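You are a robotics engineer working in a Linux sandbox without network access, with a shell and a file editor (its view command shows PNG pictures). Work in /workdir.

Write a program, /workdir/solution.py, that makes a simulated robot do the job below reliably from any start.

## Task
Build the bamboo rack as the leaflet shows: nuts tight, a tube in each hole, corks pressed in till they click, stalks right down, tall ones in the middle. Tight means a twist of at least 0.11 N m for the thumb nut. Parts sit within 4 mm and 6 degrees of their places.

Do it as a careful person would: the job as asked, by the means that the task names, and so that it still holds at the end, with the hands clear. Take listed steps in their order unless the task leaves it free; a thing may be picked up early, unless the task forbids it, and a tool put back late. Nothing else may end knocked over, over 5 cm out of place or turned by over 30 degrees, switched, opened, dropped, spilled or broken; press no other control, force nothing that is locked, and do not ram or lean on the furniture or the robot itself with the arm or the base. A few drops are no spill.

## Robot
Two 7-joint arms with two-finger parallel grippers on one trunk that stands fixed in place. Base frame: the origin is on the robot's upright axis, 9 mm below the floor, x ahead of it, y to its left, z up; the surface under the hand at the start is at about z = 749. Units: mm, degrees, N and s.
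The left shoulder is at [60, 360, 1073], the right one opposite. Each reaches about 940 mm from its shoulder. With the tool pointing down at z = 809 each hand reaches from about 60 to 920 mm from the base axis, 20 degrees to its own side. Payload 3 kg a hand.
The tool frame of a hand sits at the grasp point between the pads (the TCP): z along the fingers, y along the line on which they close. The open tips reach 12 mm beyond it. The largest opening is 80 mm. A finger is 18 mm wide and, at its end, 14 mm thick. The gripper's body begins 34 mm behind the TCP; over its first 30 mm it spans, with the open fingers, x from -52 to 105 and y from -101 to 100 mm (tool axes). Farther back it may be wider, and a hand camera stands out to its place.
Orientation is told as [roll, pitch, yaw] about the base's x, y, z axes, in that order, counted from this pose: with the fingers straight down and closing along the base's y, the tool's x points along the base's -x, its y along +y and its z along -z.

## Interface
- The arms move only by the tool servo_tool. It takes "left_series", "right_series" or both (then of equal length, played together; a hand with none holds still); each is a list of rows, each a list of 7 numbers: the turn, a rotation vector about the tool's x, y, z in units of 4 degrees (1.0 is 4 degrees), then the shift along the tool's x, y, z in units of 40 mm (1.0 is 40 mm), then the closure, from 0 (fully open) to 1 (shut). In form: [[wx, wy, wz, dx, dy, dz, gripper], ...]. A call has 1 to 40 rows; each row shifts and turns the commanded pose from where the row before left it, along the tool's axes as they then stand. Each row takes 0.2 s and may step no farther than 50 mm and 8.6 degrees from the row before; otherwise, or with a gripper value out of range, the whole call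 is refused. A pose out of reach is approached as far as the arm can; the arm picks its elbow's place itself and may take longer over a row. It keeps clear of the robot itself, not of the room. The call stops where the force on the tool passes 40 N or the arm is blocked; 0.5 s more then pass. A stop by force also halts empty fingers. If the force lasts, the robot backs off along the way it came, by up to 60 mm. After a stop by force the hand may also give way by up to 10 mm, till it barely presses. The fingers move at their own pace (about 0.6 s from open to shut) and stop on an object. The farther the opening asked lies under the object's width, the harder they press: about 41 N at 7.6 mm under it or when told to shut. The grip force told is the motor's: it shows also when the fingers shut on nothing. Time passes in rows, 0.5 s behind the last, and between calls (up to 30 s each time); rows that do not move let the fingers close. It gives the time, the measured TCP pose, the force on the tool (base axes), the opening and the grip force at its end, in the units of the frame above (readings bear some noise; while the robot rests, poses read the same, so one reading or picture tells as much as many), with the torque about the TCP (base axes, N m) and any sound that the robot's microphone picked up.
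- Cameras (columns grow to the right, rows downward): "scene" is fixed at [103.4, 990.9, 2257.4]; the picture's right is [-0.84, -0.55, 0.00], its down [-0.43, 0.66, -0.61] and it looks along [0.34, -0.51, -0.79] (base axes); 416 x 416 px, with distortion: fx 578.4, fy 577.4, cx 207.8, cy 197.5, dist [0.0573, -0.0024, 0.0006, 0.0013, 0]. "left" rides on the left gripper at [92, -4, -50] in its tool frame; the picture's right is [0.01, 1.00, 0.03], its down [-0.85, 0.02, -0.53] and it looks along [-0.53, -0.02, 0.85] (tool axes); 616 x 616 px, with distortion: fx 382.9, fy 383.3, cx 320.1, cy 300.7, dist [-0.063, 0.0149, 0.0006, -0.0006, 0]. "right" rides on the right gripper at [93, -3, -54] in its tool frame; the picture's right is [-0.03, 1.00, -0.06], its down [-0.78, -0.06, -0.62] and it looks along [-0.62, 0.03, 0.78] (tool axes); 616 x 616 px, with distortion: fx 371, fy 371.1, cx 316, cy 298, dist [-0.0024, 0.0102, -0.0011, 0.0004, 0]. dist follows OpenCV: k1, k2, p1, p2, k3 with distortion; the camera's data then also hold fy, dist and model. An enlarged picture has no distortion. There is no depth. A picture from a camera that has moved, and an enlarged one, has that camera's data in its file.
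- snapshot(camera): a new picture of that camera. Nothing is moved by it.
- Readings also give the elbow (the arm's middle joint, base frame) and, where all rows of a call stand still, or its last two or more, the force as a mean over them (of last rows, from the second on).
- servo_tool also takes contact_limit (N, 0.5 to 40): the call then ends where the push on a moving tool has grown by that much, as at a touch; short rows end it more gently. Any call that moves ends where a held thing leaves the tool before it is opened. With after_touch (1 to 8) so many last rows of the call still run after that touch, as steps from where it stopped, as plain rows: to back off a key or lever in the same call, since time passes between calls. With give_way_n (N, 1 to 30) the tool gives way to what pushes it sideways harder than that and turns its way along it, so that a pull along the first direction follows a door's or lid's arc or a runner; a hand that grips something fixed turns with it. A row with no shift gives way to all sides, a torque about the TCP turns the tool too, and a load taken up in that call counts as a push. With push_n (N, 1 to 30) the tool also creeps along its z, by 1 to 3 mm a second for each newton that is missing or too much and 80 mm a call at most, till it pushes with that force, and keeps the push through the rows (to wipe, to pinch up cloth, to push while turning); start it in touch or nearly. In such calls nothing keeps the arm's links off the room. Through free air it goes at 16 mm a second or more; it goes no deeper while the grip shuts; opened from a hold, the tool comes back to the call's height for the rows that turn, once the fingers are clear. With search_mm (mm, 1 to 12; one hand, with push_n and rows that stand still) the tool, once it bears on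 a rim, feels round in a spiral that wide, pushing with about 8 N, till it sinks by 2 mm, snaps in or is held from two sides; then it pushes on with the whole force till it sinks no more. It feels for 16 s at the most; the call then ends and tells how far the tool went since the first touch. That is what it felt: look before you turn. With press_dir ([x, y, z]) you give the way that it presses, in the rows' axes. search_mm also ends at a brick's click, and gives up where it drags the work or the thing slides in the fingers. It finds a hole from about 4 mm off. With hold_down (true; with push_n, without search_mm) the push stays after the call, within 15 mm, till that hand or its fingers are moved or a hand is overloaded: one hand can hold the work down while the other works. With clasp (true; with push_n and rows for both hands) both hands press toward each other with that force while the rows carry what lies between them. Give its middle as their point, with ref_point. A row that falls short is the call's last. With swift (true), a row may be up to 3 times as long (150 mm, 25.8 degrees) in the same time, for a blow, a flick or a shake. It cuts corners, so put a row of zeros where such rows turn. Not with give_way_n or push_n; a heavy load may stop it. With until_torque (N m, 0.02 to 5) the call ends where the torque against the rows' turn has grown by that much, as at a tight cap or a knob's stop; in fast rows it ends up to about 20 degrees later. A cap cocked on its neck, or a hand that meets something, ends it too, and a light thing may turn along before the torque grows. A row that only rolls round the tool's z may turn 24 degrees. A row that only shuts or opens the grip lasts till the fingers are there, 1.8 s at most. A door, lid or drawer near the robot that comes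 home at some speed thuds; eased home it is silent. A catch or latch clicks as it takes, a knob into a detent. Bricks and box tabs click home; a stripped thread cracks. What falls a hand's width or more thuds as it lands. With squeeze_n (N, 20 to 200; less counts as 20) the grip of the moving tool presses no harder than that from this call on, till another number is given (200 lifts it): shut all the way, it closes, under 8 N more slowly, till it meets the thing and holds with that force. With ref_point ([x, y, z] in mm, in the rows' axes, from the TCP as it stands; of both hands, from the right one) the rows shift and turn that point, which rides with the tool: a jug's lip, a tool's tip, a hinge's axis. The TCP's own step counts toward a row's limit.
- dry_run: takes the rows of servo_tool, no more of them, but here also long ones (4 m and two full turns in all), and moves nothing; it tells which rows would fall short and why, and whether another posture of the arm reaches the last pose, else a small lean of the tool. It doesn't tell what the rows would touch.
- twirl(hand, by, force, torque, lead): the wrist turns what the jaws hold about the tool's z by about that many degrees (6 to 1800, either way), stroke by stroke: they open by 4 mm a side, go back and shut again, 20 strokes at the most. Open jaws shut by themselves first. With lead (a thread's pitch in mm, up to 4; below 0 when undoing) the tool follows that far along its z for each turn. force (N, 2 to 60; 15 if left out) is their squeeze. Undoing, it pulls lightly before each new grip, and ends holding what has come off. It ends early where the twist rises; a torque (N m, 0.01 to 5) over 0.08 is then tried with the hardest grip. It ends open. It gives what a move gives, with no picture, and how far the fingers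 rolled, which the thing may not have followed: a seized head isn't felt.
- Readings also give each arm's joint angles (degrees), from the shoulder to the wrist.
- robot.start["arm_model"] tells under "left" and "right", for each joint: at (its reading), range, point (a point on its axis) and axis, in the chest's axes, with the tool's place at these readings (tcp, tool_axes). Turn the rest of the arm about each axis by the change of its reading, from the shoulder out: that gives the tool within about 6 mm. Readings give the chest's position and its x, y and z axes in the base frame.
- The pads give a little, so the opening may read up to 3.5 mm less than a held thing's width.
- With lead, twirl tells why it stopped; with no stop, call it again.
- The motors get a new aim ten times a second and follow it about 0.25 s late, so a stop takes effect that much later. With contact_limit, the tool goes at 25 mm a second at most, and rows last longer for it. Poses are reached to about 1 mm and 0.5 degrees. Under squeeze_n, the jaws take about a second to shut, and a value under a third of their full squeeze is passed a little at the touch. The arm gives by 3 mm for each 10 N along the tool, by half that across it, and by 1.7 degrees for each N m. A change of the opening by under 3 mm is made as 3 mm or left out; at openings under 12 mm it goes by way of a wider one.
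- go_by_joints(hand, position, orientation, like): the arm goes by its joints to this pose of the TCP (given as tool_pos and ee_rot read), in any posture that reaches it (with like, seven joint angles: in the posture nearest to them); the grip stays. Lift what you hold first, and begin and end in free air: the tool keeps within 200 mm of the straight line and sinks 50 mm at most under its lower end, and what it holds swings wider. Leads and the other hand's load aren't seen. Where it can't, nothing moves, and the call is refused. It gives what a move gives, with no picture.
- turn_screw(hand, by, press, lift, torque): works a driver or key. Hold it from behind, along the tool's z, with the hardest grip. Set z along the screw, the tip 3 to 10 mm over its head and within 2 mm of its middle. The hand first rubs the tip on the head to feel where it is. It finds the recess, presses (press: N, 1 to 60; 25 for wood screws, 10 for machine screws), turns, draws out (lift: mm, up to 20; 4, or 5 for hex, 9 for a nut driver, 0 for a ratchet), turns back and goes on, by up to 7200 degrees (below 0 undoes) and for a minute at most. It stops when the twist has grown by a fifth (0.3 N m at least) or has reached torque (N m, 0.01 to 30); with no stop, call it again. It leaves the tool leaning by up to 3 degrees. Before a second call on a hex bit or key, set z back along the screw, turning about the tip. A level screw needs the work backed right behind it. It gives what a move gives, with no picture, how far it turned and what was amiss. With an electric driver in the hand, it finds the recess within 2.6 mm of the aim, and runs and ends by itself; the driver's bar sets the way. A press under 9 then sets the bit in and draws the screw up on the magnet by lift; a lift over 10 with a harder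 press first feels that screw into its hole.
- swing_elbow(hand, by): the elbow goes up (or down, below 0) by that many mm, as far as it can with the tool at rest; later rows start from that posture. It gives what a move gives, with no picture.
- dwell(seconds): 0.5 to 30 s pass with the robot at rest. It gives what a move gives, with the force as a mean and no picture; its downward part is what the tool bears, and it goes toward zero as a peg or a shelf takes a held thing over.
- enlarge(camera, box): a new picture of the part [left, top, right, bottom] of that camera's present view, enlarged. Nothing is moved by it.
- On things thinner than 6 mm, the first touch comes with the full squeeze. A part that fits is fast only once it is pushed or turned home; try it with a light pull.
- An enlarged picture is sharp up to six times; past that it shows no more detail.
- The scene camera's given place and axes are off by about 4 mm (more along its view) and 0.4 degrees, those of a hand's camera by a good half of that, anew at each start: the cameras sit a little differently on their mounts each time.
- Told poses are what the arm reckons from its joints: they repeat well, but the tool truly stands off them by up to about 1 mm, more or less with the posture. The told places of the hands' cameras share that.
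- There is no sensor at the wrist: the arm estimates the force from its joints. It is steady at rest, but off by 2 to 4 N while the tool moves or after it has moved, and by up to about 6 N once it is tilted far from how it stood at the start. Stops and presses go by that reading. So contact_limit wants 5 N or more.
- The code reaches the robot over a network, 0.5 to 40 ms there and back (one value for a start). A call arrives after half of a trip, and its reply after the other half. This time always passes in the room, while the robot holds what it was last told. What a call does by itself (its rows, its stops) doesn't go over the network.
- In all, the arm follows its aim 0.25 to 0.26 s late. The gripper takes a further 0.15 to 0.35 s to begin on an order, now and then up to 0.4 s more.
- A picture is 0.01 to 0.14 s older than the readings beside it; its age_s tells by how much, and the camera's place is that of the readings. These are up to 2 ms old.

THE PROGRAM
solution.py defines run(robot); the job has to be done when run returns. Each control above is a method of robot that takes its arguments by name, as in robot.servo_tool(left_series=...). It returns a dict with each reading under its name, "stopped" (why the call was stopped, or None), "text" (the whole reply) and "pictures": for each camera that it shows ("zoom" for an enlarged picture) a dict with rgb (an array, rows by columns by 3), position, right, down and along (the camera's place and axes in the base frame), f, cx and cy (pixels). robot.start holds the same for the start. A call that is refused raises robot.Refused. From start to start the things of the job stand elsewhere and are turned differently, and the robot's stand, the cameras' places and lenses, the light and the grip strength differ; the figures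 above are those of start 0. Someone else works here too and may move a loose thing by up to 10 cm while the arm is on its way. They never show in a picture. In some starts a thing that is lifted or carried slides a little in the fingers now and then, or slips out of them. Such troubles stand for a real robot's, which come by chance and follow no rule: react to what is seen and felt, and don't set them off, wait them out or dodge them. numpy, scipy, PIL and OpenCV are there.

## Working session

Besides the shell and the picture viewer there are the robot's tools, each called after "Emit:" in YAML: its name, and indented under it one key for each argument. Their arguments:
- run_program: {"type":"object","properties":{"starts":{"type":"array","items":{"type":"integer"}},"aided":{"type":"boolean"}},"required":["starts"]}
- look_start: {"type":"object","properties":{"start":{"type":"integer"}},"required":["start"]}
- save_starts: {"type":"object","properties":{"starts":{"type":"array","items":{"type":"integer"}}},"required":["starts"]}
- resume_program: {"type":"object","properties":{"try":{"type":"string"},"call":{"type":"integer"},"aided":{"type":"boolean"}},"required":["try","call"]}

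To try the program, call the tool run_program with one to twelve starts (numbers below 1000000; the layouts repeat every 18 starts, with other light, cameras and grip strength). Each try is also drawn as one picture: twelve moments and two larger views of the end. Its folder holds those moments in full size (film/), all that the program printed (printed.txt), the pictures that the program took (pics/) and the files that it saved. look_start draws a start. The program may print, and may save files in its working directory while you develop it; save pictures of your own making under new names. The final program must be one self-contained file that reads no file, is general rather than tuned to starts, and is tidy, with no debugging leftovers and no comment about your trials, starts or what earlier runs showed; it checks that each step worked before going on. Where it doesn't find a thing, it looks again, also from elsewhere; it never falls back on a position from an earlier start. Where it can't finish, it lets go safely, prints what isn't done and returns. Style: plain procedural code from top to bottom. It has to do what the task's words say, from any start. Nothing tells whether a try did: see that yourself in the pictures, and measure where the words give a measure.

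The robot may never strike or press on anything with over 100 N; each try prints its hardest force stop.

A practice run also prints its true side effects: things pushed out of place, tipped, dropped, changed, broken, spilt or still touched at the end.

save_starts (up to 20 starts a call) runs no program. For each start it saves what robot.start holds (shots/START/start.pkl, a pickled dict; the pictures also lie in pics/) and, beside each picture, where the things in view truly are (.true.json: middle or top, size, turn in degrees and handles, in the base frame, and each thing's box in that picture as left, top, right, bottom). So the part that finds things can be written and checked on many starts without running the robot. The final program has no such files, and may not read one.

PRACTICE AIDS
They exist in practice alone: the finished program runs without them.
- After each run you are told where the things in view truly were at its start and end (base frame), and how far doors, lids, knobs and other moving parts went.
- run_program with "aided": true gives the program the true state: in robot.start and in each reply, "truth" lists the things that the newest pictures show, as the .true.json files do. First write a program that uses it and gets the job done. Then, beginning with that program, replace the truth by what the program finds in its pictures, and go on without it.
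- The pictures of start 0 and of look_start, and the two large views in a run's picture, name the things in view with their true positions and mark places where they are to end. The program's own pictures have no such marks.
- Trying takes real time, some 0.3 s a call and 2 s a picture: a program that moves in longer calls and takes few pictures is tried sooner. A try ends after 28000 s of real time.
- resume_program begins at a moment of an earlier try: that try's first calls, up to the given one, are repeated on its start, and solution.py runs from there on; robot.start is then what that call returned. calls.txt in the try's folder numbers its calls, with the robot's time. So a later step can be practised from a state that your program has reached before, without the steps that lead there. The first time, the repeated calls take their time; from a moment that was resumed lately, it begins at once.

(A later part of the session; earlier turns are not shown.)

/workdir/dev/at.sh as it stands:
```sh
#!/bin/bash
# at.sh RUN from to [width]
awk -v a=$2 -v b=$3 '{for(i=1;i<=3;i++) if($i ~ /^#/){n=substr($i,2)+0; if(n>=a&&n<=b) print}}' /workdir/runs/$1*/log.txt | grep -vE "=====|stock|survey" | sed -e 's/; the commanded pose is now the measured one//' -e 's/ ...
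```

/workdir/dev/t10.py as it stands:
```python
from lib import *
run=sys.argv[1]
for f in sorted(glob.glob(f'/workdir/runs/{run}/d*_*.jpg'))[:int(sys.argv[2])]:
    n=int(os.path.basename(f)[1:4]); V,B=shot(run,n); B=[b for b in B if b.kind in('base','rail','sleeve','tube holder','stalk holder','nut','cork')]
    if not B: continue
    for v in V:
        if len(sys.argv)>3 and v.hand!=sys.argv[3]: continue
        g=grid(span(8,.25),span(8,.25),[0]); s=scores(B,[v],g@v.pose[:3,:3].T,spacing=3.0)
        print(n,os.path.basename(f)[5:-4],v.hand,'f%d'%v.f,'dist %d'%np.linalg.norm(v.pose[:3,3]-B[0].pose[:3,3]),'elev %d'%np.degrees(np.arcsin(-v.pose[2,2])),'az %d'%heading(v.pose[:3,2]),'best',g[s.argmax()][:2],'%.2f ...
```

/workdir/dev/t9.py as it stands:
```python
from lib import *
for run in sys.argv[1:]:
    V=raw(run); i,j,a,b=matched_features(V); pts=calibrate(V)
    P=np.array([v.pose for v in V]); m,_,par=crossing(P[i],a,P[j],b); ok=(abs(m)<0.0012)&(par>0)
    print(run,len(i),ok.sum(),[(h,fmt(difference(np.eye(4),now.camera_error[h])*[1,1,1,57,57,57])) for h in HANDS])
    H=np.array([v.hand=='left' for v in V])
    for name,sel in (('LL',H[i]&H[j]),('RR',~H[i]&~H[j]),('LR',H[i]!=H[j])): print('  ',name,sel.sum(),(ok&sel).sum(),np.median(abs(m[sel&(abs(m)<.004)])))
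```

```bash
cd /workdir; python3 dev/sm.py 029 | cut -c1-220; grep -E 'TRUTH|twist |twirl' runs/029_start43/log.txt | cut -c1-130 | awk '/TRUTH/{if ($0!=p) print; p=$0; next} {print}' | head -60
```

```text
== 029_start43 [survey 29] s0.91 [slid 0.89 [1.19 #56] 
#56 sleeve L l0 h43 s0.86 m0.78/0.88/0.88 i58.5#71 i-0.6#73 p0.87/-0.1 
#77 sleeve L l0 h43 s0.88 m0.86/0.91/0.91 i58.6#94 i-0.6#96 p0.89/-0.4 
#100 rail L l0 h7 s0.95 m0.83/0.82/0.85 i0.3 p0.83/0.1 
#124 nut R l0 h14 s0.72 m0.37/0.45/0.43 i4.2#141 i4.3#143 i4.1#145 i-1.4#147 p0.59/6.0        TRUTH base [615 45 789] y104.0  nut [602 -159 752] y-88.0  nut [587 158 836] y-133.0
       TRUTH base [615 45 789] y104.0  nut [602 -159 752] y-88.0  nut [587 158 836] y-133.0
       TRUTH base [615 45 789] y104.0  nut [602 -159 752] y-88.0  nut [587 158 836] y-133.0
       TRUTH base [615 45 789] y104.0  nut [602 -159 752] y-88.0  nut [587 158 836] y-133.0
p0.44/3.5        TRUTH base [615 45 789] y104.0  nut [602 -159 752] y-88.0  nut [587 158 836] y-133.0
tw1020        TRUTH base [614 45 789] y104.0  nut [602 -159 752] y-88.0  nut [586 159 834] y-69.0
       TRUTH base [614 45 789] y104.0  nut [602 -159 752] y-88.0  nut [586 159 834] y-69.0
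       TRUTH base [614 45 789] y104.0  nut [602 -159 752] y-88.0  nut [586 159 834] y-69.0
       TRUTH base [614 45 789] y104.0  nut [602 -159 752] y-88.0  nut [586 159 834] y-69.0
       TRUTH base [614 45 789] y104.0  nut [602 -159 752] y-88.0  nut [586 159 834] y-69.0
T0.72(3,-7,0.7)        TRUTH base [614 45 789] y104.0  nut [602 -159 752] y-88.0  nut [586 159 834] y-69.0
       TRUTH base [614 45 789] y104.0  nut [602 -159 752] y-88.0  nut [586 159 834] y-69.0
p0.48/1.2        TRUTH base [614 45 789] y104.0  nut [602 -159 752] y-88.0  nut [586 159 834] y-69.0
tw890        TRUTH base [615 45 789] y103.0  nut [602 -159 752] y-88.0  nut [588 159 831] y132.0
       TRUTH base [615 45 789] y103.0  nut [602 -159 752] y-88.0  nut [588 159 831] y132.0
       TRUTH base [615 45 789] y103.0  nut [602 -159 752] y-88.0  nut [588 159 831] y132.0
       TRUTH base [615 45 789] y103.0  nut [602 -159 752] y-88.0  nut [588 159 831] y132.0
       TRUTH base [615 45 789] y103.0  nut [602 -159 752] y-88.0  nut [588 159 831] y132.0
T0.72(2,-5,-0.4)        TRUTH base [615 45 789] y103.0  nut [602 -159 752] y-88.0  nut [588 159 831] y132.0
       TRUTH base [615 45 789] y103.0  nut [602 -159 752] y-88.0  nut [588 159 831] y132.0
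p0.52/-1.3        TRUTH base [615 45 789] y103.0  nut [602 -159 752] y-88.0  nut [588 159 831] y132.0
tw403!        TRUTH base [617 44 789] y103.0  nut [602 -159 752] y-88.0  nut [591 158 830] y24.0
       TRUTH base [617 44 789] y103.0  nut [602 -159 752] y-88.0  nut [591 158 830] y24.0
       TRUTH base [617 44 789] y103.0  nut [602 -159 752] y-88.0  nut [591 158 830] y24.0
       TRUTH base [617 44 789] y103.0  nut [602 -159 752] y-88.0  nut [591 158 830] y24.0
       TRUTH base [617 44 789] y103.0  nut [602 -159 752] y-88.0  nut [591 158 830] y24.0
T0.74(1,-2,-0.7)        TRUTH base [617 44 789] y103.0  nut [602 -159 752] y-88.0  nut [591 158 830] y24.0
       TRUTH base [617 44 789] y103.0  nut [602 -159 752] y-88.0  nut [591 158 830] y24.0
p0.58/-0.2        TRUTH base [617 44 789] y103.0  nut [602 -159 752] y-88.0  nut [591 158 830] y24.0
       TRUTH base [617 44 789] y103.0  nut [602 -159 752] y-88.0  nut [591 158 830] y24.0
       TRUTH base [617 44 789] y103.0  nut [602 -159 752] y-88.0  nut [591 158 830] y21.0
q0.19        TRUTH base [617 44 789] y103.0  nut [602 -159 752] y-88.0  nut [591 158 830] y19.0
q0.11        TRUTH base [617 44 789] y103.0  nut [602 -159 752] y-88.0  nut [591 158 830] y19.0
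q0.22        TRUTH base [617 44 789] y103.0  nut [602 -159 752] y-88.0  nut [591 158 830] y19.0
q0.08        TRUTH base [617 45 789] y103.0  nut [602 -159 752] y-88.0  nut [591 158 830] y19.0
q-0.08        TRUTH base [617 45 789] y103.0  nut [602 -159 752] y-88.0  nut [591 158 830] y19.0
       TRUTH base [617 45 789] y103.0  nut [602 -159 752] y-88.0  nut [591 158 830] y19.0
       TRUTH base [617 45 789] y103.0  nut [602 -159 752] y-88.0  nut [591 158 830] y19.0
       TRUTH base [617 45 789] y103.0  nut [602 -159 752] y-88.0  nut [591 158 830] y19.0
T0.76        TRUTH base [617 45 789] y103.0  nut [602 -159 752] y-88.0  nut [591 158 830] y19.0
       TRUTH base [617 45 789] y103.0  nut [602 -159 752] y-88.0  nut [591 158 830] y19.0
p0.59/-0.6        TRUTH base [617 45 789] y103.0  nut [602 -159 752] y-88.0  nut [591 158 830] y19.0
tw2!        TRUTH base [617 45 789] y103.0  nut [602 -159 752] y-88.0  nut [592 159 830] y17.0
       TRUTH base [617 45 789] y103.0  nut [602 -159 752] y-88.0  nut [592 159 830] y17.0
       TRUTH base [617 45 789] y103.0  nut [602 -159 752] y-88.0  nut [592 159 830] y17.0
       TRUTH base [617 45 789] y103.0  nut [602 -159 752] y-88.0  nut [592 159 830] y17.0
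       TRUTH base [617 45 789] y103.0  nut [602 -159 752] y-88.0  nut [592 159 830] y17.0
T0.78        TRUTH base [617 45 789] y103.0  nut [602 -159 752] y-88.0  nut [592 159 830] y17.0
       TRUTH base [617 45 789] y103.0  nut [602 -159 752] y-88.0  nut [592 159 830] y17.0
p0.62/0.0        TRUTH base [617 45 789] y103.0  nut [602 -159 752] y-88.0  nut [592 159 830] y17.0
       TRUTH base [618 45 789] y103.0  nut [602 -159 752] y-88.0  nut [592 159 830] y17.0
       TRUTH base [618 45 789] y103.0  nut [602 -159 752] y-88.0  nut [592 159 830] y14.0
q0.18        TRUTH base [618 45 789] y103.0  nut [602 -159 752] y-88.0  nut [592 159 830] y11.0
q0.24        TRUTH base [618 45 789] y103.0  nut [602 -159 752] y-88.0  nut [592 159 830] y7.0
q0.22        TRUTH base [618 45 789] y102.0  nut [602 -159 752] y-88.0  nut [593 159 830] y5.0
q0.36        TRUTH base [618 45 789] y102.0  nut [602 -159 752] y-88.0  nut [593 159 830] y5.0
       TRUTH base [618 45 789] y102.0  nut [602 -159 752] y-88.0  nut [593 159 830] y5.0
       TRUTH base [618 45 789] y102.0  nut [602 -159 752] y-88.0  nut [593 159 830] y5.0
       TRUTH base [618 45 789] y102.0  nut [602 -159 752] y-88.0  nut [593 159 830] y5.0
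T0.81 
#210 nut R l75 h14 s0.57 m0.44/0.75/0.77 i0.5 p0.65/6.7        TRUTH base [618 45 789] y102.0  nut [643 -69 836] y-113.0  nut [593 159 830] y5.0
       TRUTH base [618 45 789] y102.0  nut [643 -69 836] y-113.0  nut [593 159 830] y5.0
       TRUTH base [618 45 789] y102.0  nut [643 -69 836] y-113.0  nut [593 159 830] y5.0
~        TRUTH base [618 45 789] y102.0  nut [643 -69 836] y-113.0  nut [593 159 830] y5.0
       TRUTH base [618 45 789] y102.0  nut [643 -69 836] y-113.0  nut [593 159 830] y5.0
       TRUTH base [618 45 789] y102.0  nut [643 -69 836] y-113.0  nut [593 159 830] y5.0
       TRUTH base [618 45 789] y102.0  nut [643 -69 836] y-113.0  nut [593 159 830] y5.0
       TRUTH base [618 45 789] y102.0  nut [643 -69 836] y-113.0  nut [593 159 830] y5.0
p0.43/4.1        TRUTH base [618 45 789] y102.0  nut [643 -69 836] y-113.0  nut [593 159 830] y5.0
tw1030        TRUTH base [618 43 789] y102.0  nut [643 -71 833] y-64.0  nut [593 157 830] y5.0
       TRUTH base [618 43 789] y102.0  nut [643 -71 833] y-64.0  nut [593 157 830] y5.0
       TRUTH base [618 43 789] y102.0  nut [643 -71 833] y-64.0  nut [593 157 830] y5.0
       TRUTH base [618 43 789] y102.0  nut [643 -71 833] y-64.0  nut [593 157 830] y5.0
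       TRUTH base [618 43 789] y102.0  nut [643 -71 833] y-64.0  nut [593 157 830] y5.0
T0.84(0,-2,-0.1)        TRUTH base [618 43 789] y102.0  nut [643 -71 833] y-64.0  nut [593 157 830] y5.0
       TRUTH base [618 43 789] y102.0  nut [643 -71 833] y-64.0  nut [593 157 830] y5.0
p0.38/0.7        TRUTH base [618 43 789] y102.0  nut [643 -71 833] y-64.0  nut [593 157 830] y5.0
tw900        TRUTH base [618 42 789] y102.0  nut [643 -72 831] y115.0  nut [593 156 830] y5.0
       TRUTH base [618 42 789] y102.0  nut [643 -72 831] y115.0  nut [593 156 830] y5.0
       TRUTH base [618 42 789] y102.0  nut [643 -72 831] y115.0  nut [593 156 830] y5.0
       TRUTH base [618 42 789] y102.0  nut [643 -72 831] y115.0  nut [593 156 830] y5.0
       TRUTH base [618 42 789] y102.0  nut [643 -72 831] y115.0  nut [593 156 830] y5.0
T0.83(0,-2,-0.1)        TRUTH base [618 42 789] y102.0  nut [643 -72 831] y115.0  nut [593 156 830] y5.0
       TRUTH base [618 42 789] y102.0  nut [643 -72 831] y115.0  nut [593 156 830] y5.0
p0.49/1.2        TRUTH base [618 42 789] y102.0  nut [643 -72 831] y115.0  nut [593 156 830] y5.0
tw437!        TRUTH base [617 42 789] y102.0  nut [641 -72 830] y36.0  nut [593 156 830] y4.0
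       TRUTH base [617 42 789] y102.0  nut [641 -72 830] y36.0  nut [593 156 830] y4.0
       TRUTH base [617 42 789] y102.0  nut [641 -72 830] y36.0  nut [593 156 830] y4.0
       TRUTH base [617 42 789] y102.0  nut [641 -72 830] y36.0  nut [593 156 830] y4.0
       TRUTH base [617 42 789] y102.0  nut [641 -72 830] y36.0  nut [593 156 830] y4.0
T0.77(-2,-3,-0.4)        TRUTH base [617 42 789] y102.0  nut [641 -72 830] y36.0  nut [593 156 830] y4.0
       TRUTH base [617 42 789] y102.0  nut [641 -72 830] y36.0  nut [593 156 830] y4.0
p0.47/0.7        TRUTH base [617 42 789] y102.0  nut [641 -72 830] y36.0  nut [593 156 830] y4.0
       TRUTH base [617 41 789] y102.0  nut [642 -73 830] y37.0  nut [592 156 830] y5.0
       TRUTH base [617 41 789] y102.0  nut [642 -73 830] y34.0  nut [592 156 830] y5.0
q0.24        TRUTH base [617 41 789] y102.0  nut [642 -73 830] y30.0  nut [592 156 830] y5.0
q0.14        TRUTH base [617 41 789] y102.0  nut [642 -73 830] y27.0  nut [592 156 830] y5.0
q0.40        TRUTH base [617 41 789] y102.0  nut [642 -73 830] y27.0  nut [593 156 830] y4.0
       TRUTH base [617 41 789] y102.0  nut [642 -73 830] y27.0  nut [593 156 830] y4.0
       TRUTH base [617 41 789] y102.0  nut [642 -73 830] y27.0  nut [593 156 830] y4.0
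       TRUTH base [617 41 789] y102.0  nut [642 -73 830] y27.0  nut [593 156 830] y4.0
T0.79(1,3,0.2) 
#271 tube L l0 h90 s0.66 m0.57/0.68/0.62 i-1.3 p0.70/-1.7 
#292 tube L l0 h90 s0.76 m0.65/0.65/0.65 i-0.9 p0.68/-1.5 
#311 tube L l0 h90 s0.84 [: the held thing left the tool; the commanded pose is now the measured #318] [SETBACK the tube slipped out #318] [rack 0.81 <[616.5 #358] p0.09/-2.6 p0.17/-2.0 [stock 10] 
#358 tube L l0 h90 s0.83 ~ m0.64/0.67/0.78 i-1.2 p0.69/-1.2 
#379 tube L l0 h90 s0.76 m0.64/0.63/0.75 i-1.5 p0.70/-1.2 
#398 cork R l0 h21 s0.03 [SETBACK the cork is not where it was #403] [rack 0.79 <[616.6 #441] p0.32/1.8 p0.31/-1.6 p0.28/0.2 p0.26/-1.1 [stock 8] 
#441 cork R l0 h21 s0.87 m0.36/0.69/0.67 i-0.2 <snap #461> p0.76/0.5 
#466 cork R l0 h21 s0.87 m0.42/0.71/0.67 i0.1 <snap #487> p0.78/0.2 
#492 cork R l0 h21 s0.88 m0.38/0.70/0.52 i0.3 <snap #512> p0.83/0.3 
#517 cork R l45 h24 s0.91(1,2) m0.36/0.61/0.40 i4.5#535 i-0.2#540 <snap #545> p0.71/0.6 
#550 short stalk R l90 h123 ~ s0.75 m0.64/0.63/0.59 i0.3 p0.59/-0.8 
#577 tall stalk R l60 h158 s0.61 m0.76/0.56/0.71 i-0.7 p0.60/0.0 
#597 short stalk R l75 h123 s0.76 m0.72/0.56/0.59 i-0.7 p0.63/-1.9 
#619 tall stalk R l135 h49 RELAY s0.72(2,3) ~ 
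#633 tall stalk R l-90 h126 s0.70(-1,-6) [SETBACK a place is out of reach #640] [SETBACK a place is out of reach #640] [SETBACK a place is out of reach #640] [SETBACK a place is out of reach #640] 
#645 tall stalk R l-90 h126 s0.73 [): the held thing left the tool; the commanded pose is now the measure #652] [SETBACK the tall stalk slipped out #652] ~ [rack 0.79 <[616.6 #694] p0.05/60.8 [stock 1] 
#694 tall stalk R l-90 h126 s0.76 [SETBACK a place is out of reach #701] [SETBACK a place is out of reach #701] [SETBACK a place is out of reach #701] [SETBACK a place is out of reach #701] 
#706 tall stalk R l90 h126 s0.79(2,-3) m0.63/0.49/0.58 i-0.6 p0.64/-0.5 
END real 1979 sim 1602
       TRUTH base [615 45 789] y104.0  nut [602 -159 752] y-88.0  nut [587 158 836] y-133.0
       355 #157 . twirl r 0 [[by 1800] [lead 1] [torque 0.08]] -> [585.9 158.6 836.6] e[-2.4 -1.1 -3.9] F[0.2 1.6 0.1] w31.8 finge
       TRUTH base [614 45 789] y104.0  nut [602 -159 752] y-88.0  nut [586 159 834] y-69.0
       429 #165 . twirl r 0 [[by 1800] [lead 1] [torque 0.08]] -> [588 158.6 836.3] e[1.4 2.1 -1.8] F[-0.7 1.4 0.1] w32.2 fingers 
       TRUTH base [615 45 789] y103.0  nut [602 -159 752] y-88.0  nut [588 159 831] y132.0
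       494 #173 . twirl r 0 [[by 1800] [lead 1] [torque 0.08]] -> [590.7 158.5 836.1] e[2.1 2 0.4] F[-1 1 -1] w30.3 fingers rolled
       TRUTH base [617 44 789] y103.0  nut [602 -159 752] y-88.0  nut [591 158 830] y24.0
       TRUTH base [617 44 789] y103.0  nut [602 -159 752] y-88.0  nut [591 158 830] y21.0
 719   502 #182 twist 0.19
       TRUTH base [617 44 789] y103.0  nut [602 -159 752] y-88.0  nut [591 158 830] y19.0
 721   503 #183 twist 0.11
 722   504 #184 twist 0.22
 724   505 #185 twist 0.08
       TRUTH base [617 45 789] y103.0  nut [602 -159 752] y-88.0  nut [591 158 830] y19.0
 725   506 #186 twist -0.08
       524 #194 . twirl r 0 [[by 1800] [lead 1] [torque 0.08]] -> [591.1 156.9 837.4] e[-0.3 -0.1 0.3] F[-2.1 -0.4 0.7] w31.1 fing
       TRUTH base [617 45 789] y103.0  nut [602 -159 752] y-88.0  nut [592 159 830] y17.0
       TRUTH base [618 45 789] y103.0  nut [602 -159 752] y-88.0  nut [592 159 830] y17.0
       TRUTH base [618 45 789] y103.0  nut [602 -159 752] y-88.0  nut [592 159 830] y14.0
 760   532 #203 twist 0.18
       TRUTH base [618 45 789] y103.0  nut [602 -159 752] y-88.0  nut [592 159 830] y11.0
 762   533 #204 twist 0.24
       TRUTH base [618 45 789] y103.0  nut [602 -159 752] y-88.0  nut [592 159 830] y7.0
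 763   534 #205 twist 0.22
       TRUTH base [618 45 789] y102.0  nut [602 -159 752] y-88.0  nut [593 159 830] y5.0
 765   535 #206 twist 0.36
       TRUTH base [618 45 789] y102.0  nut [643 -69 836] y-113.0  nut [593 159 830] y5.0
       656 #240 . twirl r 0 [[by 1800] [lead 1] [torque 0.08]] -> [643.1 -70.6 840.5] e[0.1 -0.9 -2.4] F[-0.4 0.9 -1.5] w32.2 fing
       TRUTH base [618 43 789] y102.0  nut [643 -71 833] y-64.0  nut [593 157 830] y5.0
       730 #248 . twirl r 0 [[by 1800] [lead 1] [torque 0.08]] -> [642.7 -71.7 838] e[0 -0.2 -1.7] F[-0.9 1.9 -1.3] w31.8 fingers 
       TRUTH base [618 42 789] y102.0  nut [643 -72 831] y115.0  nut [593 156 830] y5.0
       782 #256 . twirl r 0 [[by 1800] [lead 1] [torque 0.08]] -> [640.7 -72.1 838.6] e[-2.9 -3.1 -1.5] F[-1.8 2.7 0.5] w32.2 fing
       TRUTH base [617 42 789] y102.0  nut [641 -72 830] y36.0  nut [593 156 830] y4.0
       TRUTH base [617 41 789] y102.0  nut [642 -73 830] y37.0  nut [592 156 830] y5.0
       TRUTH base [617 41 789] y102.0  nut [642 -73 830] y34.0  nut [592 156 830] y5.0
1098   791 #265 twist 0.24
       TRUTH base [617 41 789] y102.0  nut [642 -73 830] y30.0  nut [592 156 830] y5.0
1100   792 #266 twist 0.14
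       TRUTH base [617 41 789] y102.0  nut [642 -73 830] y27.0  nut [592 156 830] y5.0
1103   793 #267 twist 0.4
       TRUTH base [617 41 789] y102.0  nut [642 -73 830] y27.0  nut [593 156 830] y4.0
```

```bash
cd /workdir/dev; sed -i 's/^\(\s*\)for l in open(\(.*\)):$/&\n\1    if "TRUTH" in l: continue/' sm.py; grep -n TRUTH sm.py; python3 t9.py 026_start43 029_start43 024_start38 026_start38 024_start41 026_start41 | grep start; python3 t10.py 029_start43 30 | cut -c1-90 | awk '{print $1,$2,$3,$6,$8,$10,$12,$13,$14,$15}' | tr '\n' ';'
```

```text
7:        if "TRUTH" in l: continue
026_start43 4972 1411 [('left', '[-1.27 0.08 2.3 -0.33 -0.09 -0.36]'), ('right', '[-1.26 -3.56 0.15 0.26 0.19 -0.21]')]
029_start43 5203 1389 [('left', '[-0.86 0.79 1.85 -0.26 -0.13 -0.35]'), ('right', '[-1.42 -4.17 -0.04 0.16 0.19 -0.24]')]
024_start38 6481 2122 [('left', '[-0.67 2.4 -2.36 -0.3 0.08 -0.06]'), ('right', '[-0.22 -3.39 0.58 -0.1 0 0.05]')]
026_start38 6213 1970 [('left', '[-0.71 2.69 -2.27 -0.3 0.09 -0.05]'), ('right', '[-0.28 -3.19 0.52 -0.09 0.02 0.06]')]
024_start41 6399 2517 [('left', '[-0.02 1.5 0.01 -0.09 -0.15 -0.25]'), ('right', '[0.46 -0.55 -0.66 -0.04 0.08 0.1]')]
026_start41 6178 2563 [('left', '[-0.09 1.42 -0.01 -0.1 -0.15 -0.24]'), ('right', '[0.83 -0.34 -0.92 -0.02 0.04 0.12]')]
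1 survey right 690 82 8 [-0.25 0. ] 0.86;1 survey right 860 85 -23 [ 0.5 -0.25] 0.85;1 survey left 491 72 -31 [-0.25 0. ] 0.87;1 survey left 399 75 -12 [-0.25 0. ] 0.93;2 pick left 142 50 -101 [-0.25 0. ] 0.91;3 pick left 167 50 -34 [0. 0.] 0.85 at0;4 align left 122 50 -24 [0. 0.25] 0.88 at0;4 align right 334 32 73 [ 0.25 -0.25] 0.83;5 check left 167 50 -25 [0. 0.25] 0.85 at0;5 check right 381 32 73 [-0.25 0.25] 0.81 at0;6 pick left 167 50 -45 [ 0. -0.5] 0.88;7 align left 122 50 -44 [-0.25 0.25] 0.88 at0;7 align right 335 32 58 [ 0. -0.25] 0.88;8 check left 166 51 -44 [0. 0.] 0.88 at0;8 check right 381 32 58 [0. 0.] 0.80 at0;9 pick left 129 50 -74 [ 0. -0.5] 0.94;10 align left 87 50 -81 [-0.5 0. ] 0.79;10 align right 337 20 58 [0. 0.] 0.79 at0;10 align right 337 20 58 [0.25 0.25] 0.86 at0;10 align right 416 21 103 [-0.25 0. ] 0.89;10 align right 416 21 103 [-0.25 0. ] 0.88;11 check left 129 50 -81 [-0.25 -0.25] 0.83 at0;11 check right 428 21 103 [-0.5 0. ] 0.88;12 pick right 149 60 -3 [0. 0.] 0.72 at0;13 align right 114 60 37 [-0.25 0. ] 0.77;13 align left 333 10 -93 [1.75 4. ] 0.64;14 check right 152 61 36 [ 0.5 -0.5] 0.76;14 check left 341 10 -93 [0.25 0. ] 0.59;15 check right 128 60 37 [-0.25 0. ] 0.70;15 check left 341 10 -93 [1.5 2.5] 0.51 at0;16 check right 127 60 -83 [-0.5 -3. ] 0.69;16 check left 344 10 -93 [-0.25 -0.25] 0.69 at0;17 check right 127 61 -73 [ 0. -3.] 0.74;17 check left 344 10 -93 [-0.25 -0.25] 0.67 at0;18 check right 125 61 106 [0. 0.] 0.78 at0;18 check left 343 10 -93 [0. 0.25] 0.79 at0;19 check right 125 61 89 [0.5 0. ] 0.73;19 check left 344 10 -93 [0. 0.] 0.70 at0;20 check right 125 60 81 [0.5 0. ] 0.62;20 check left 344 10 -93 [0. 0.] 0.74 at0;21 pick right 153 45 0 [ 0. -0.5] 0.61;22 align right 116 44 92 [-0.5 0.25] 0.80 at0;22 align left 559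 11 -93 [0.25 0.25] 0.74 at0;22 align left 332 23 -33 [-0.5 0.5] 0.76 at0;23 check right 151 44 92 [0. 0.] 0.80 at0;23 check left 340 23 -33 [-0.25 0. ] 0.73;24 check right 125 60 27 [ 0.5 -1.25] 0.66;24 check left 418 10 -108 [0. 0.] 0.64 at0;25 check right 127 60 -103 [-0.5 -2. ] 0.64;25 check left 421 10 -108 [0.25 0. ] 0.65;26 check right 123 60 -103 [-0.5 -0.5] 0.56 at0;26 check left 418 10 -108 [0.25 0. ] 0.67;27 check right 123 61 55 [2. 1.75] 0.60 at0;27 check left 426 10 -108 [0. 0.] 0.68 at0;29 align left 215 50 -34 [-0.25 -0.25] 0.82 at0;29 align right 284 21 73 [-0.25 0.5 ] 0.80;30 check left 249 50 -35 [-0.25 -0.25] 0.83 at0;30 check right 321 21 73 [-0.25 -0.25] 0.78 at0;
```

```bash
cd /workdir/dev; ./at.sh 029_start43 619 655 230 | grep -v TRUTH; ./at.sh 029_start43 311 319 200;  ./at.sh 029_start43 398 404 200 | grep -v ' [lr] '; grep 'stock' ../runs/029_start43/log.txt | grep -v pic | grep -o 'cork <[^z]*' | tr '\n' ' '
```

```text
#619 registered [0 0 0] [0 0]
#619 in place [short stalk 75 16.4] 0.63 [-0.71 0.19 -1.94 0.16 0.35 -0]
#619 pic 70 check
#619 plan tall stalk right lean 135 [10.2 0 49.4] pick <[894.3 -398 760.9] z[0.52 0.53 -0.67] x45> 35.3 14.3 put <[690.7 -304.6 769.1] z[0.37 0.64 -0.67] x60> 25.5 19.3 False
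#620  r 15 [] -> [866.3 -427.4 820.7] e[0.8 -0.4 -2] F[0.4 0.6 -0.3] w25.2 
#621  r 4 [] -> [866 -427.3 797.6] e[0.5 -0.3 -0.1] F[-1.3 0.5 0.5] w35.1 
#622 sighted tall stalk 0.72 [1.97 2.83 0.07 0 0 -0]
#622 pic 71 pick
#623  r 2 [] -> [878.2 -413.7 784.7] e[0.3 -0.1 0.3] F[-0.5 0.4 1.3] w35.1 
#624  r 10 [[CL 8]] -> [897.1 -395 761.6] e[0.8 0.2 0.6] F[-1.3 1.2 0.7] w35.1 
#625  r 2 [[squeeze_n 20]] -> [897 -395 762.5] e[0.5 0.1 1.3] F[-1.4 1.7 3.2] w11.1 
#626  r 5 [] -> [897.4 -394.8 811.1] e[0.4 0.2 0.6] F[-0.6 1.2 0.3] w11.1 
#627  r 9 [] -> [690.8 -304.8 844] e[0.1 -0.2 -0.1] F[0.7 1.6 -0.2] w11.1 
#627 drifted 0.3 [-47 44.8 50.4 118.7 46.7 16.3 64.6] [-4.76 31.4 3.93 114.9 82 39.4 48.2]
#628  r 8 [] -> [690.1 -305 1123.5] e[-0.7 -0.2 0.8] F[-1.8 1.1 0.7] w11.1 
#629 . go_by r 0 [[position [690.7 -304.6 1122.7]] [orientation [-0 48 -120]] [like [-3.84 4.36 0.53 114.4 57.3 52 83.1]]] -> [690.5 -304.4 1123] e[0.3 0.6 -0.3] F[-1.8 1.9 0.8] w11.1 
#630  r 12 [] -> [691.9 -303.8 793.9] e[1.2 0.8 -0.2] F[-2 2.7 0.6] w11.1 
#631  r 12 [[CL 6]] -> [691.1 -304.7 770.1] e[0.4 -0.1 1.5] F[0.2 2 4] w11.1 
#632  r 2 [] -> [691.1 -304.7 768.4] e[0.4 -0.1 -0.2] F[1.1 1.4 1.7] w25.2 
#633  r 4 [] -> [670.3 -340.7 805.3] e[-0.5 -0.3 0.3] F[0.5 1.1 -0.2] w25.2 
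#633 plan tall stalk right lean -90 [-7.46 0 126.1] pick <[729.1 -238.1 770.4] z[0.03 0.05 -1] x-120> 25.5 7.3 put <[614 15.5 887.2] z[0.98 0.17 0] x-173> 20.5 15.3 True
#634  r 27 [] -> [727.8 -240.7 826] e[0.1 -0.1 0.7] F[-2.4 1.9 -0.7] w25.2 
#635  r 4 [] -> [727.8 -240.9 825.9] e[0.1 -0.3 0.6] F[-2.3 1.6 -0.5] w25.2 
#636 sighted tall stalk 0.7 [-0.54 -6.43 0.11 0 0 0.05]
#636 pic 72 pick
#637  r 2 [] -> [722.9 -243.8 805.5] e[0.3 -0.4 0.1] F[-1.1 1.5 0.9] w25.2 
#638  r 10 [[CL 8]] -> [723.7 -241.1 770.5] e[0.3 0.6 0] F[-0.8 1.8 0.5] w25.2 
#639  r 2 [[squeeze_n 20]] -> [723.7 -241.1 770.4] e[0.2 0.4 -0.1] F[-0.8 1.7 0.3] w10.7 
#640  r 5 [] -> [723.8 -241.1 818.6] e[0.1 0 0.2] F[-0.9 1.7 0.8] w10.7 
#640 SETBACK a place is out of reach
#640 SETBACK a place is out of reach
#640 SETBACK a place is out of reach
#640 SETBACK a place is out of reach
#641  r 1 [] -> [729.4 -238 796.4] e[0.4 -0.8 1.1] F[-2.5 1.4 -0.9] w10.7 
#642  r 4 [] -> [729.1 -238 795.6] e[0.1 -0.8 0.3] F[-1.7 1.5 -1.1] w10.7 
#643  r 12 [[CL 6]] -> [729 -237.8 770.4] e[0 -0.6 0.6] F[-0.5 0.6 0.6] w10.7 
#644  r 2 [] -> [729.5 -237.4 769.9] e[0.5 0 -0.1] F[-0.7 -0.3 0.3] w26.6 
#645  r 4 [] -> [727.7 -239.8 824.7] e[-0.1 0.2 -0.1] F[-1.2 1.4 -1.1] w26.6 
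#645 plan tall stalk right lean -90 [-7.46 0 126.1] pick <[729.1 -238.1 770.4] z[0.03 0.05 -1] x-120> 25.5 7.3 put <[614 15.5 887.2] z[0.98 0.17 0] x-173> 20.5 15.3 True
#646  r 1 [] -> [728.2 -240.9 824.8] e[0.5 -0.3 -0.5] F[-1.3 2.6 -1.2] w26.6 
#647  r 4 [] -> [728.2 -240.7 824.7] e[0.5 -0.1 -0.6] F[-1.2 2.5 -1.2] w26.6 
#648 sighted tall stalk 0.73 [1 0.27 0.1 0 -0 0]
#648 pic 73 pick
#649  r 2 [] -> [729.3 -239.2 805.7] e[0.6 -0 0.3] F[-1.4 1.5 -0.7] w26.6 
#650  r 10 [[CL 8]] -> [730 -237.9 770.8] e[0.3 -0.3 0.3] F[-0.5 1.1 0.7] w26.6 
#651  r 2 [[squeeze_n 20]] -> [729.8 -237.6 770.7] e[0 0.1 0.1] F[-0.6 0.9 0.8] w10.7 
#652  r 5 [] -> [729.6 -237.8 818.7] e[-0.2 -0.2 0] F[-1 2.4 0.2] w0.0 st 5: the held thing left the tool
#652 SETBACK the tall stalk slipped out
#653  l 17 [] -> [379.4 519 1151.7] e[-0.6 -1 1.7] F[2.6 -1.7 -0.1] w79.9 
#653 drifted 2.06 [31.4 -54 -41.7 139.2 -32.7 86.9 5.5] [-26.6 -36.7 0 141.5 -0 75.2 -26.6]
#654  l 2 [] -> [379.7 519.3 1151.4] e[0.3 0.3 -0.3] F[1.4 -0.7 0] w79.9 
#655 . go_by l 0 [[position [380 520 1150]] [orientation [0 -0 0]] [like [-26.6 -36.7 0 141.5 -0 75.2 -26.6]]] -> [380 519.9 1149.8] e[0.5 0.8 -1.8] F[0.3 -1.4 0.9] w79.9 
#311 registered [0 0 0] [0 -0.5]
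#311 in place [tube -25 12] 0.68 [0.85 0.52 -1.52 -0.25 0.07 -0]
#311 pic 33 check
#311 plan tube left lean 0 [0 0 90] pick <[748.4 520 832.1] z[0 -0.01 -1] x-170> 41.8 7.87 put <[622.1 15.2 845.8] z[0 0 -1] x149> 41.8 7.33 True
#312  l 14 [] -> [749.1 519.5 887.9] e[0.6 -0.8 0.8] F[1.2 -1.3 0.3] w42.2 
#313  l 4 [] -> [748.6 519.9 888.1] e[0.1 -0.4 1] F[1.2 -0.4 0.1] w42.2 
#314 sighted tube 0.84 [1.74 1.17 -0.18 -0 0 0]
#314 pic 34 pick
#315  l 2 [] -> [750.7 521.8 867.6] e[0.5 0.4 0.6] F[1.2 0.6 0.3] w42.2 
#316  l 10 [[CL 8]] -> [750.6 521.8 832.3] e[0.5 0.6 0.3] F[1.4 0.2 1.4] w42.2 
#317  l 2 [[squeeze_n 200]] -> [750.6 521.8 832.2] e[0.3 0.4 0.1] F[1.3 0.1 1.3] w27.4 
#318  l 5 [] -> [750.5 522.2 879.8] e[-0.1 0.4 -0.4] F[0.5 -0.2 -0.7] w0.0 st 5: the held thing left the tool
#318 SETBACK the tube slipped out
#319  l 14 [] -> [379.4 520 1149] e[-0.6 0 -1] F[2 0 0.3] w0.0 
#398 registered [0 0 0] [0 0]
#398 in place [tube 75 12] 0.7 [-0.89 -0.44 -1.24 -0.25 0.11 -0]
#398 pic 43 check
#398 plan cork right lean 0 [0 0 21.5] pick <[689.9 -233.8 772.1] z[0 0 -1] x-170> 43.8 7.2 put <[600.3 116.3 869.1] z[0 0 -1] x-130> 43.8 7.68 True
#403 sighted cork 0.03 [0.26 -1.29 -0 0 0 -0]
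#403 pic 44 pick
#403 SETBACK the cork is not where it was
cork <[755 -191.9 750.8]  cork <[686.4 -140.5 750.8]  cork <[689.9 -233.8 750.6]  cork <[756.7 -347.3 750.4]  cork <[755.1 -192 750.7]  cork <[686.5 -140.5 750.6]  cork <[756.9 -347.3 750.3]  cork <[702.5 -310 749.9]  
```

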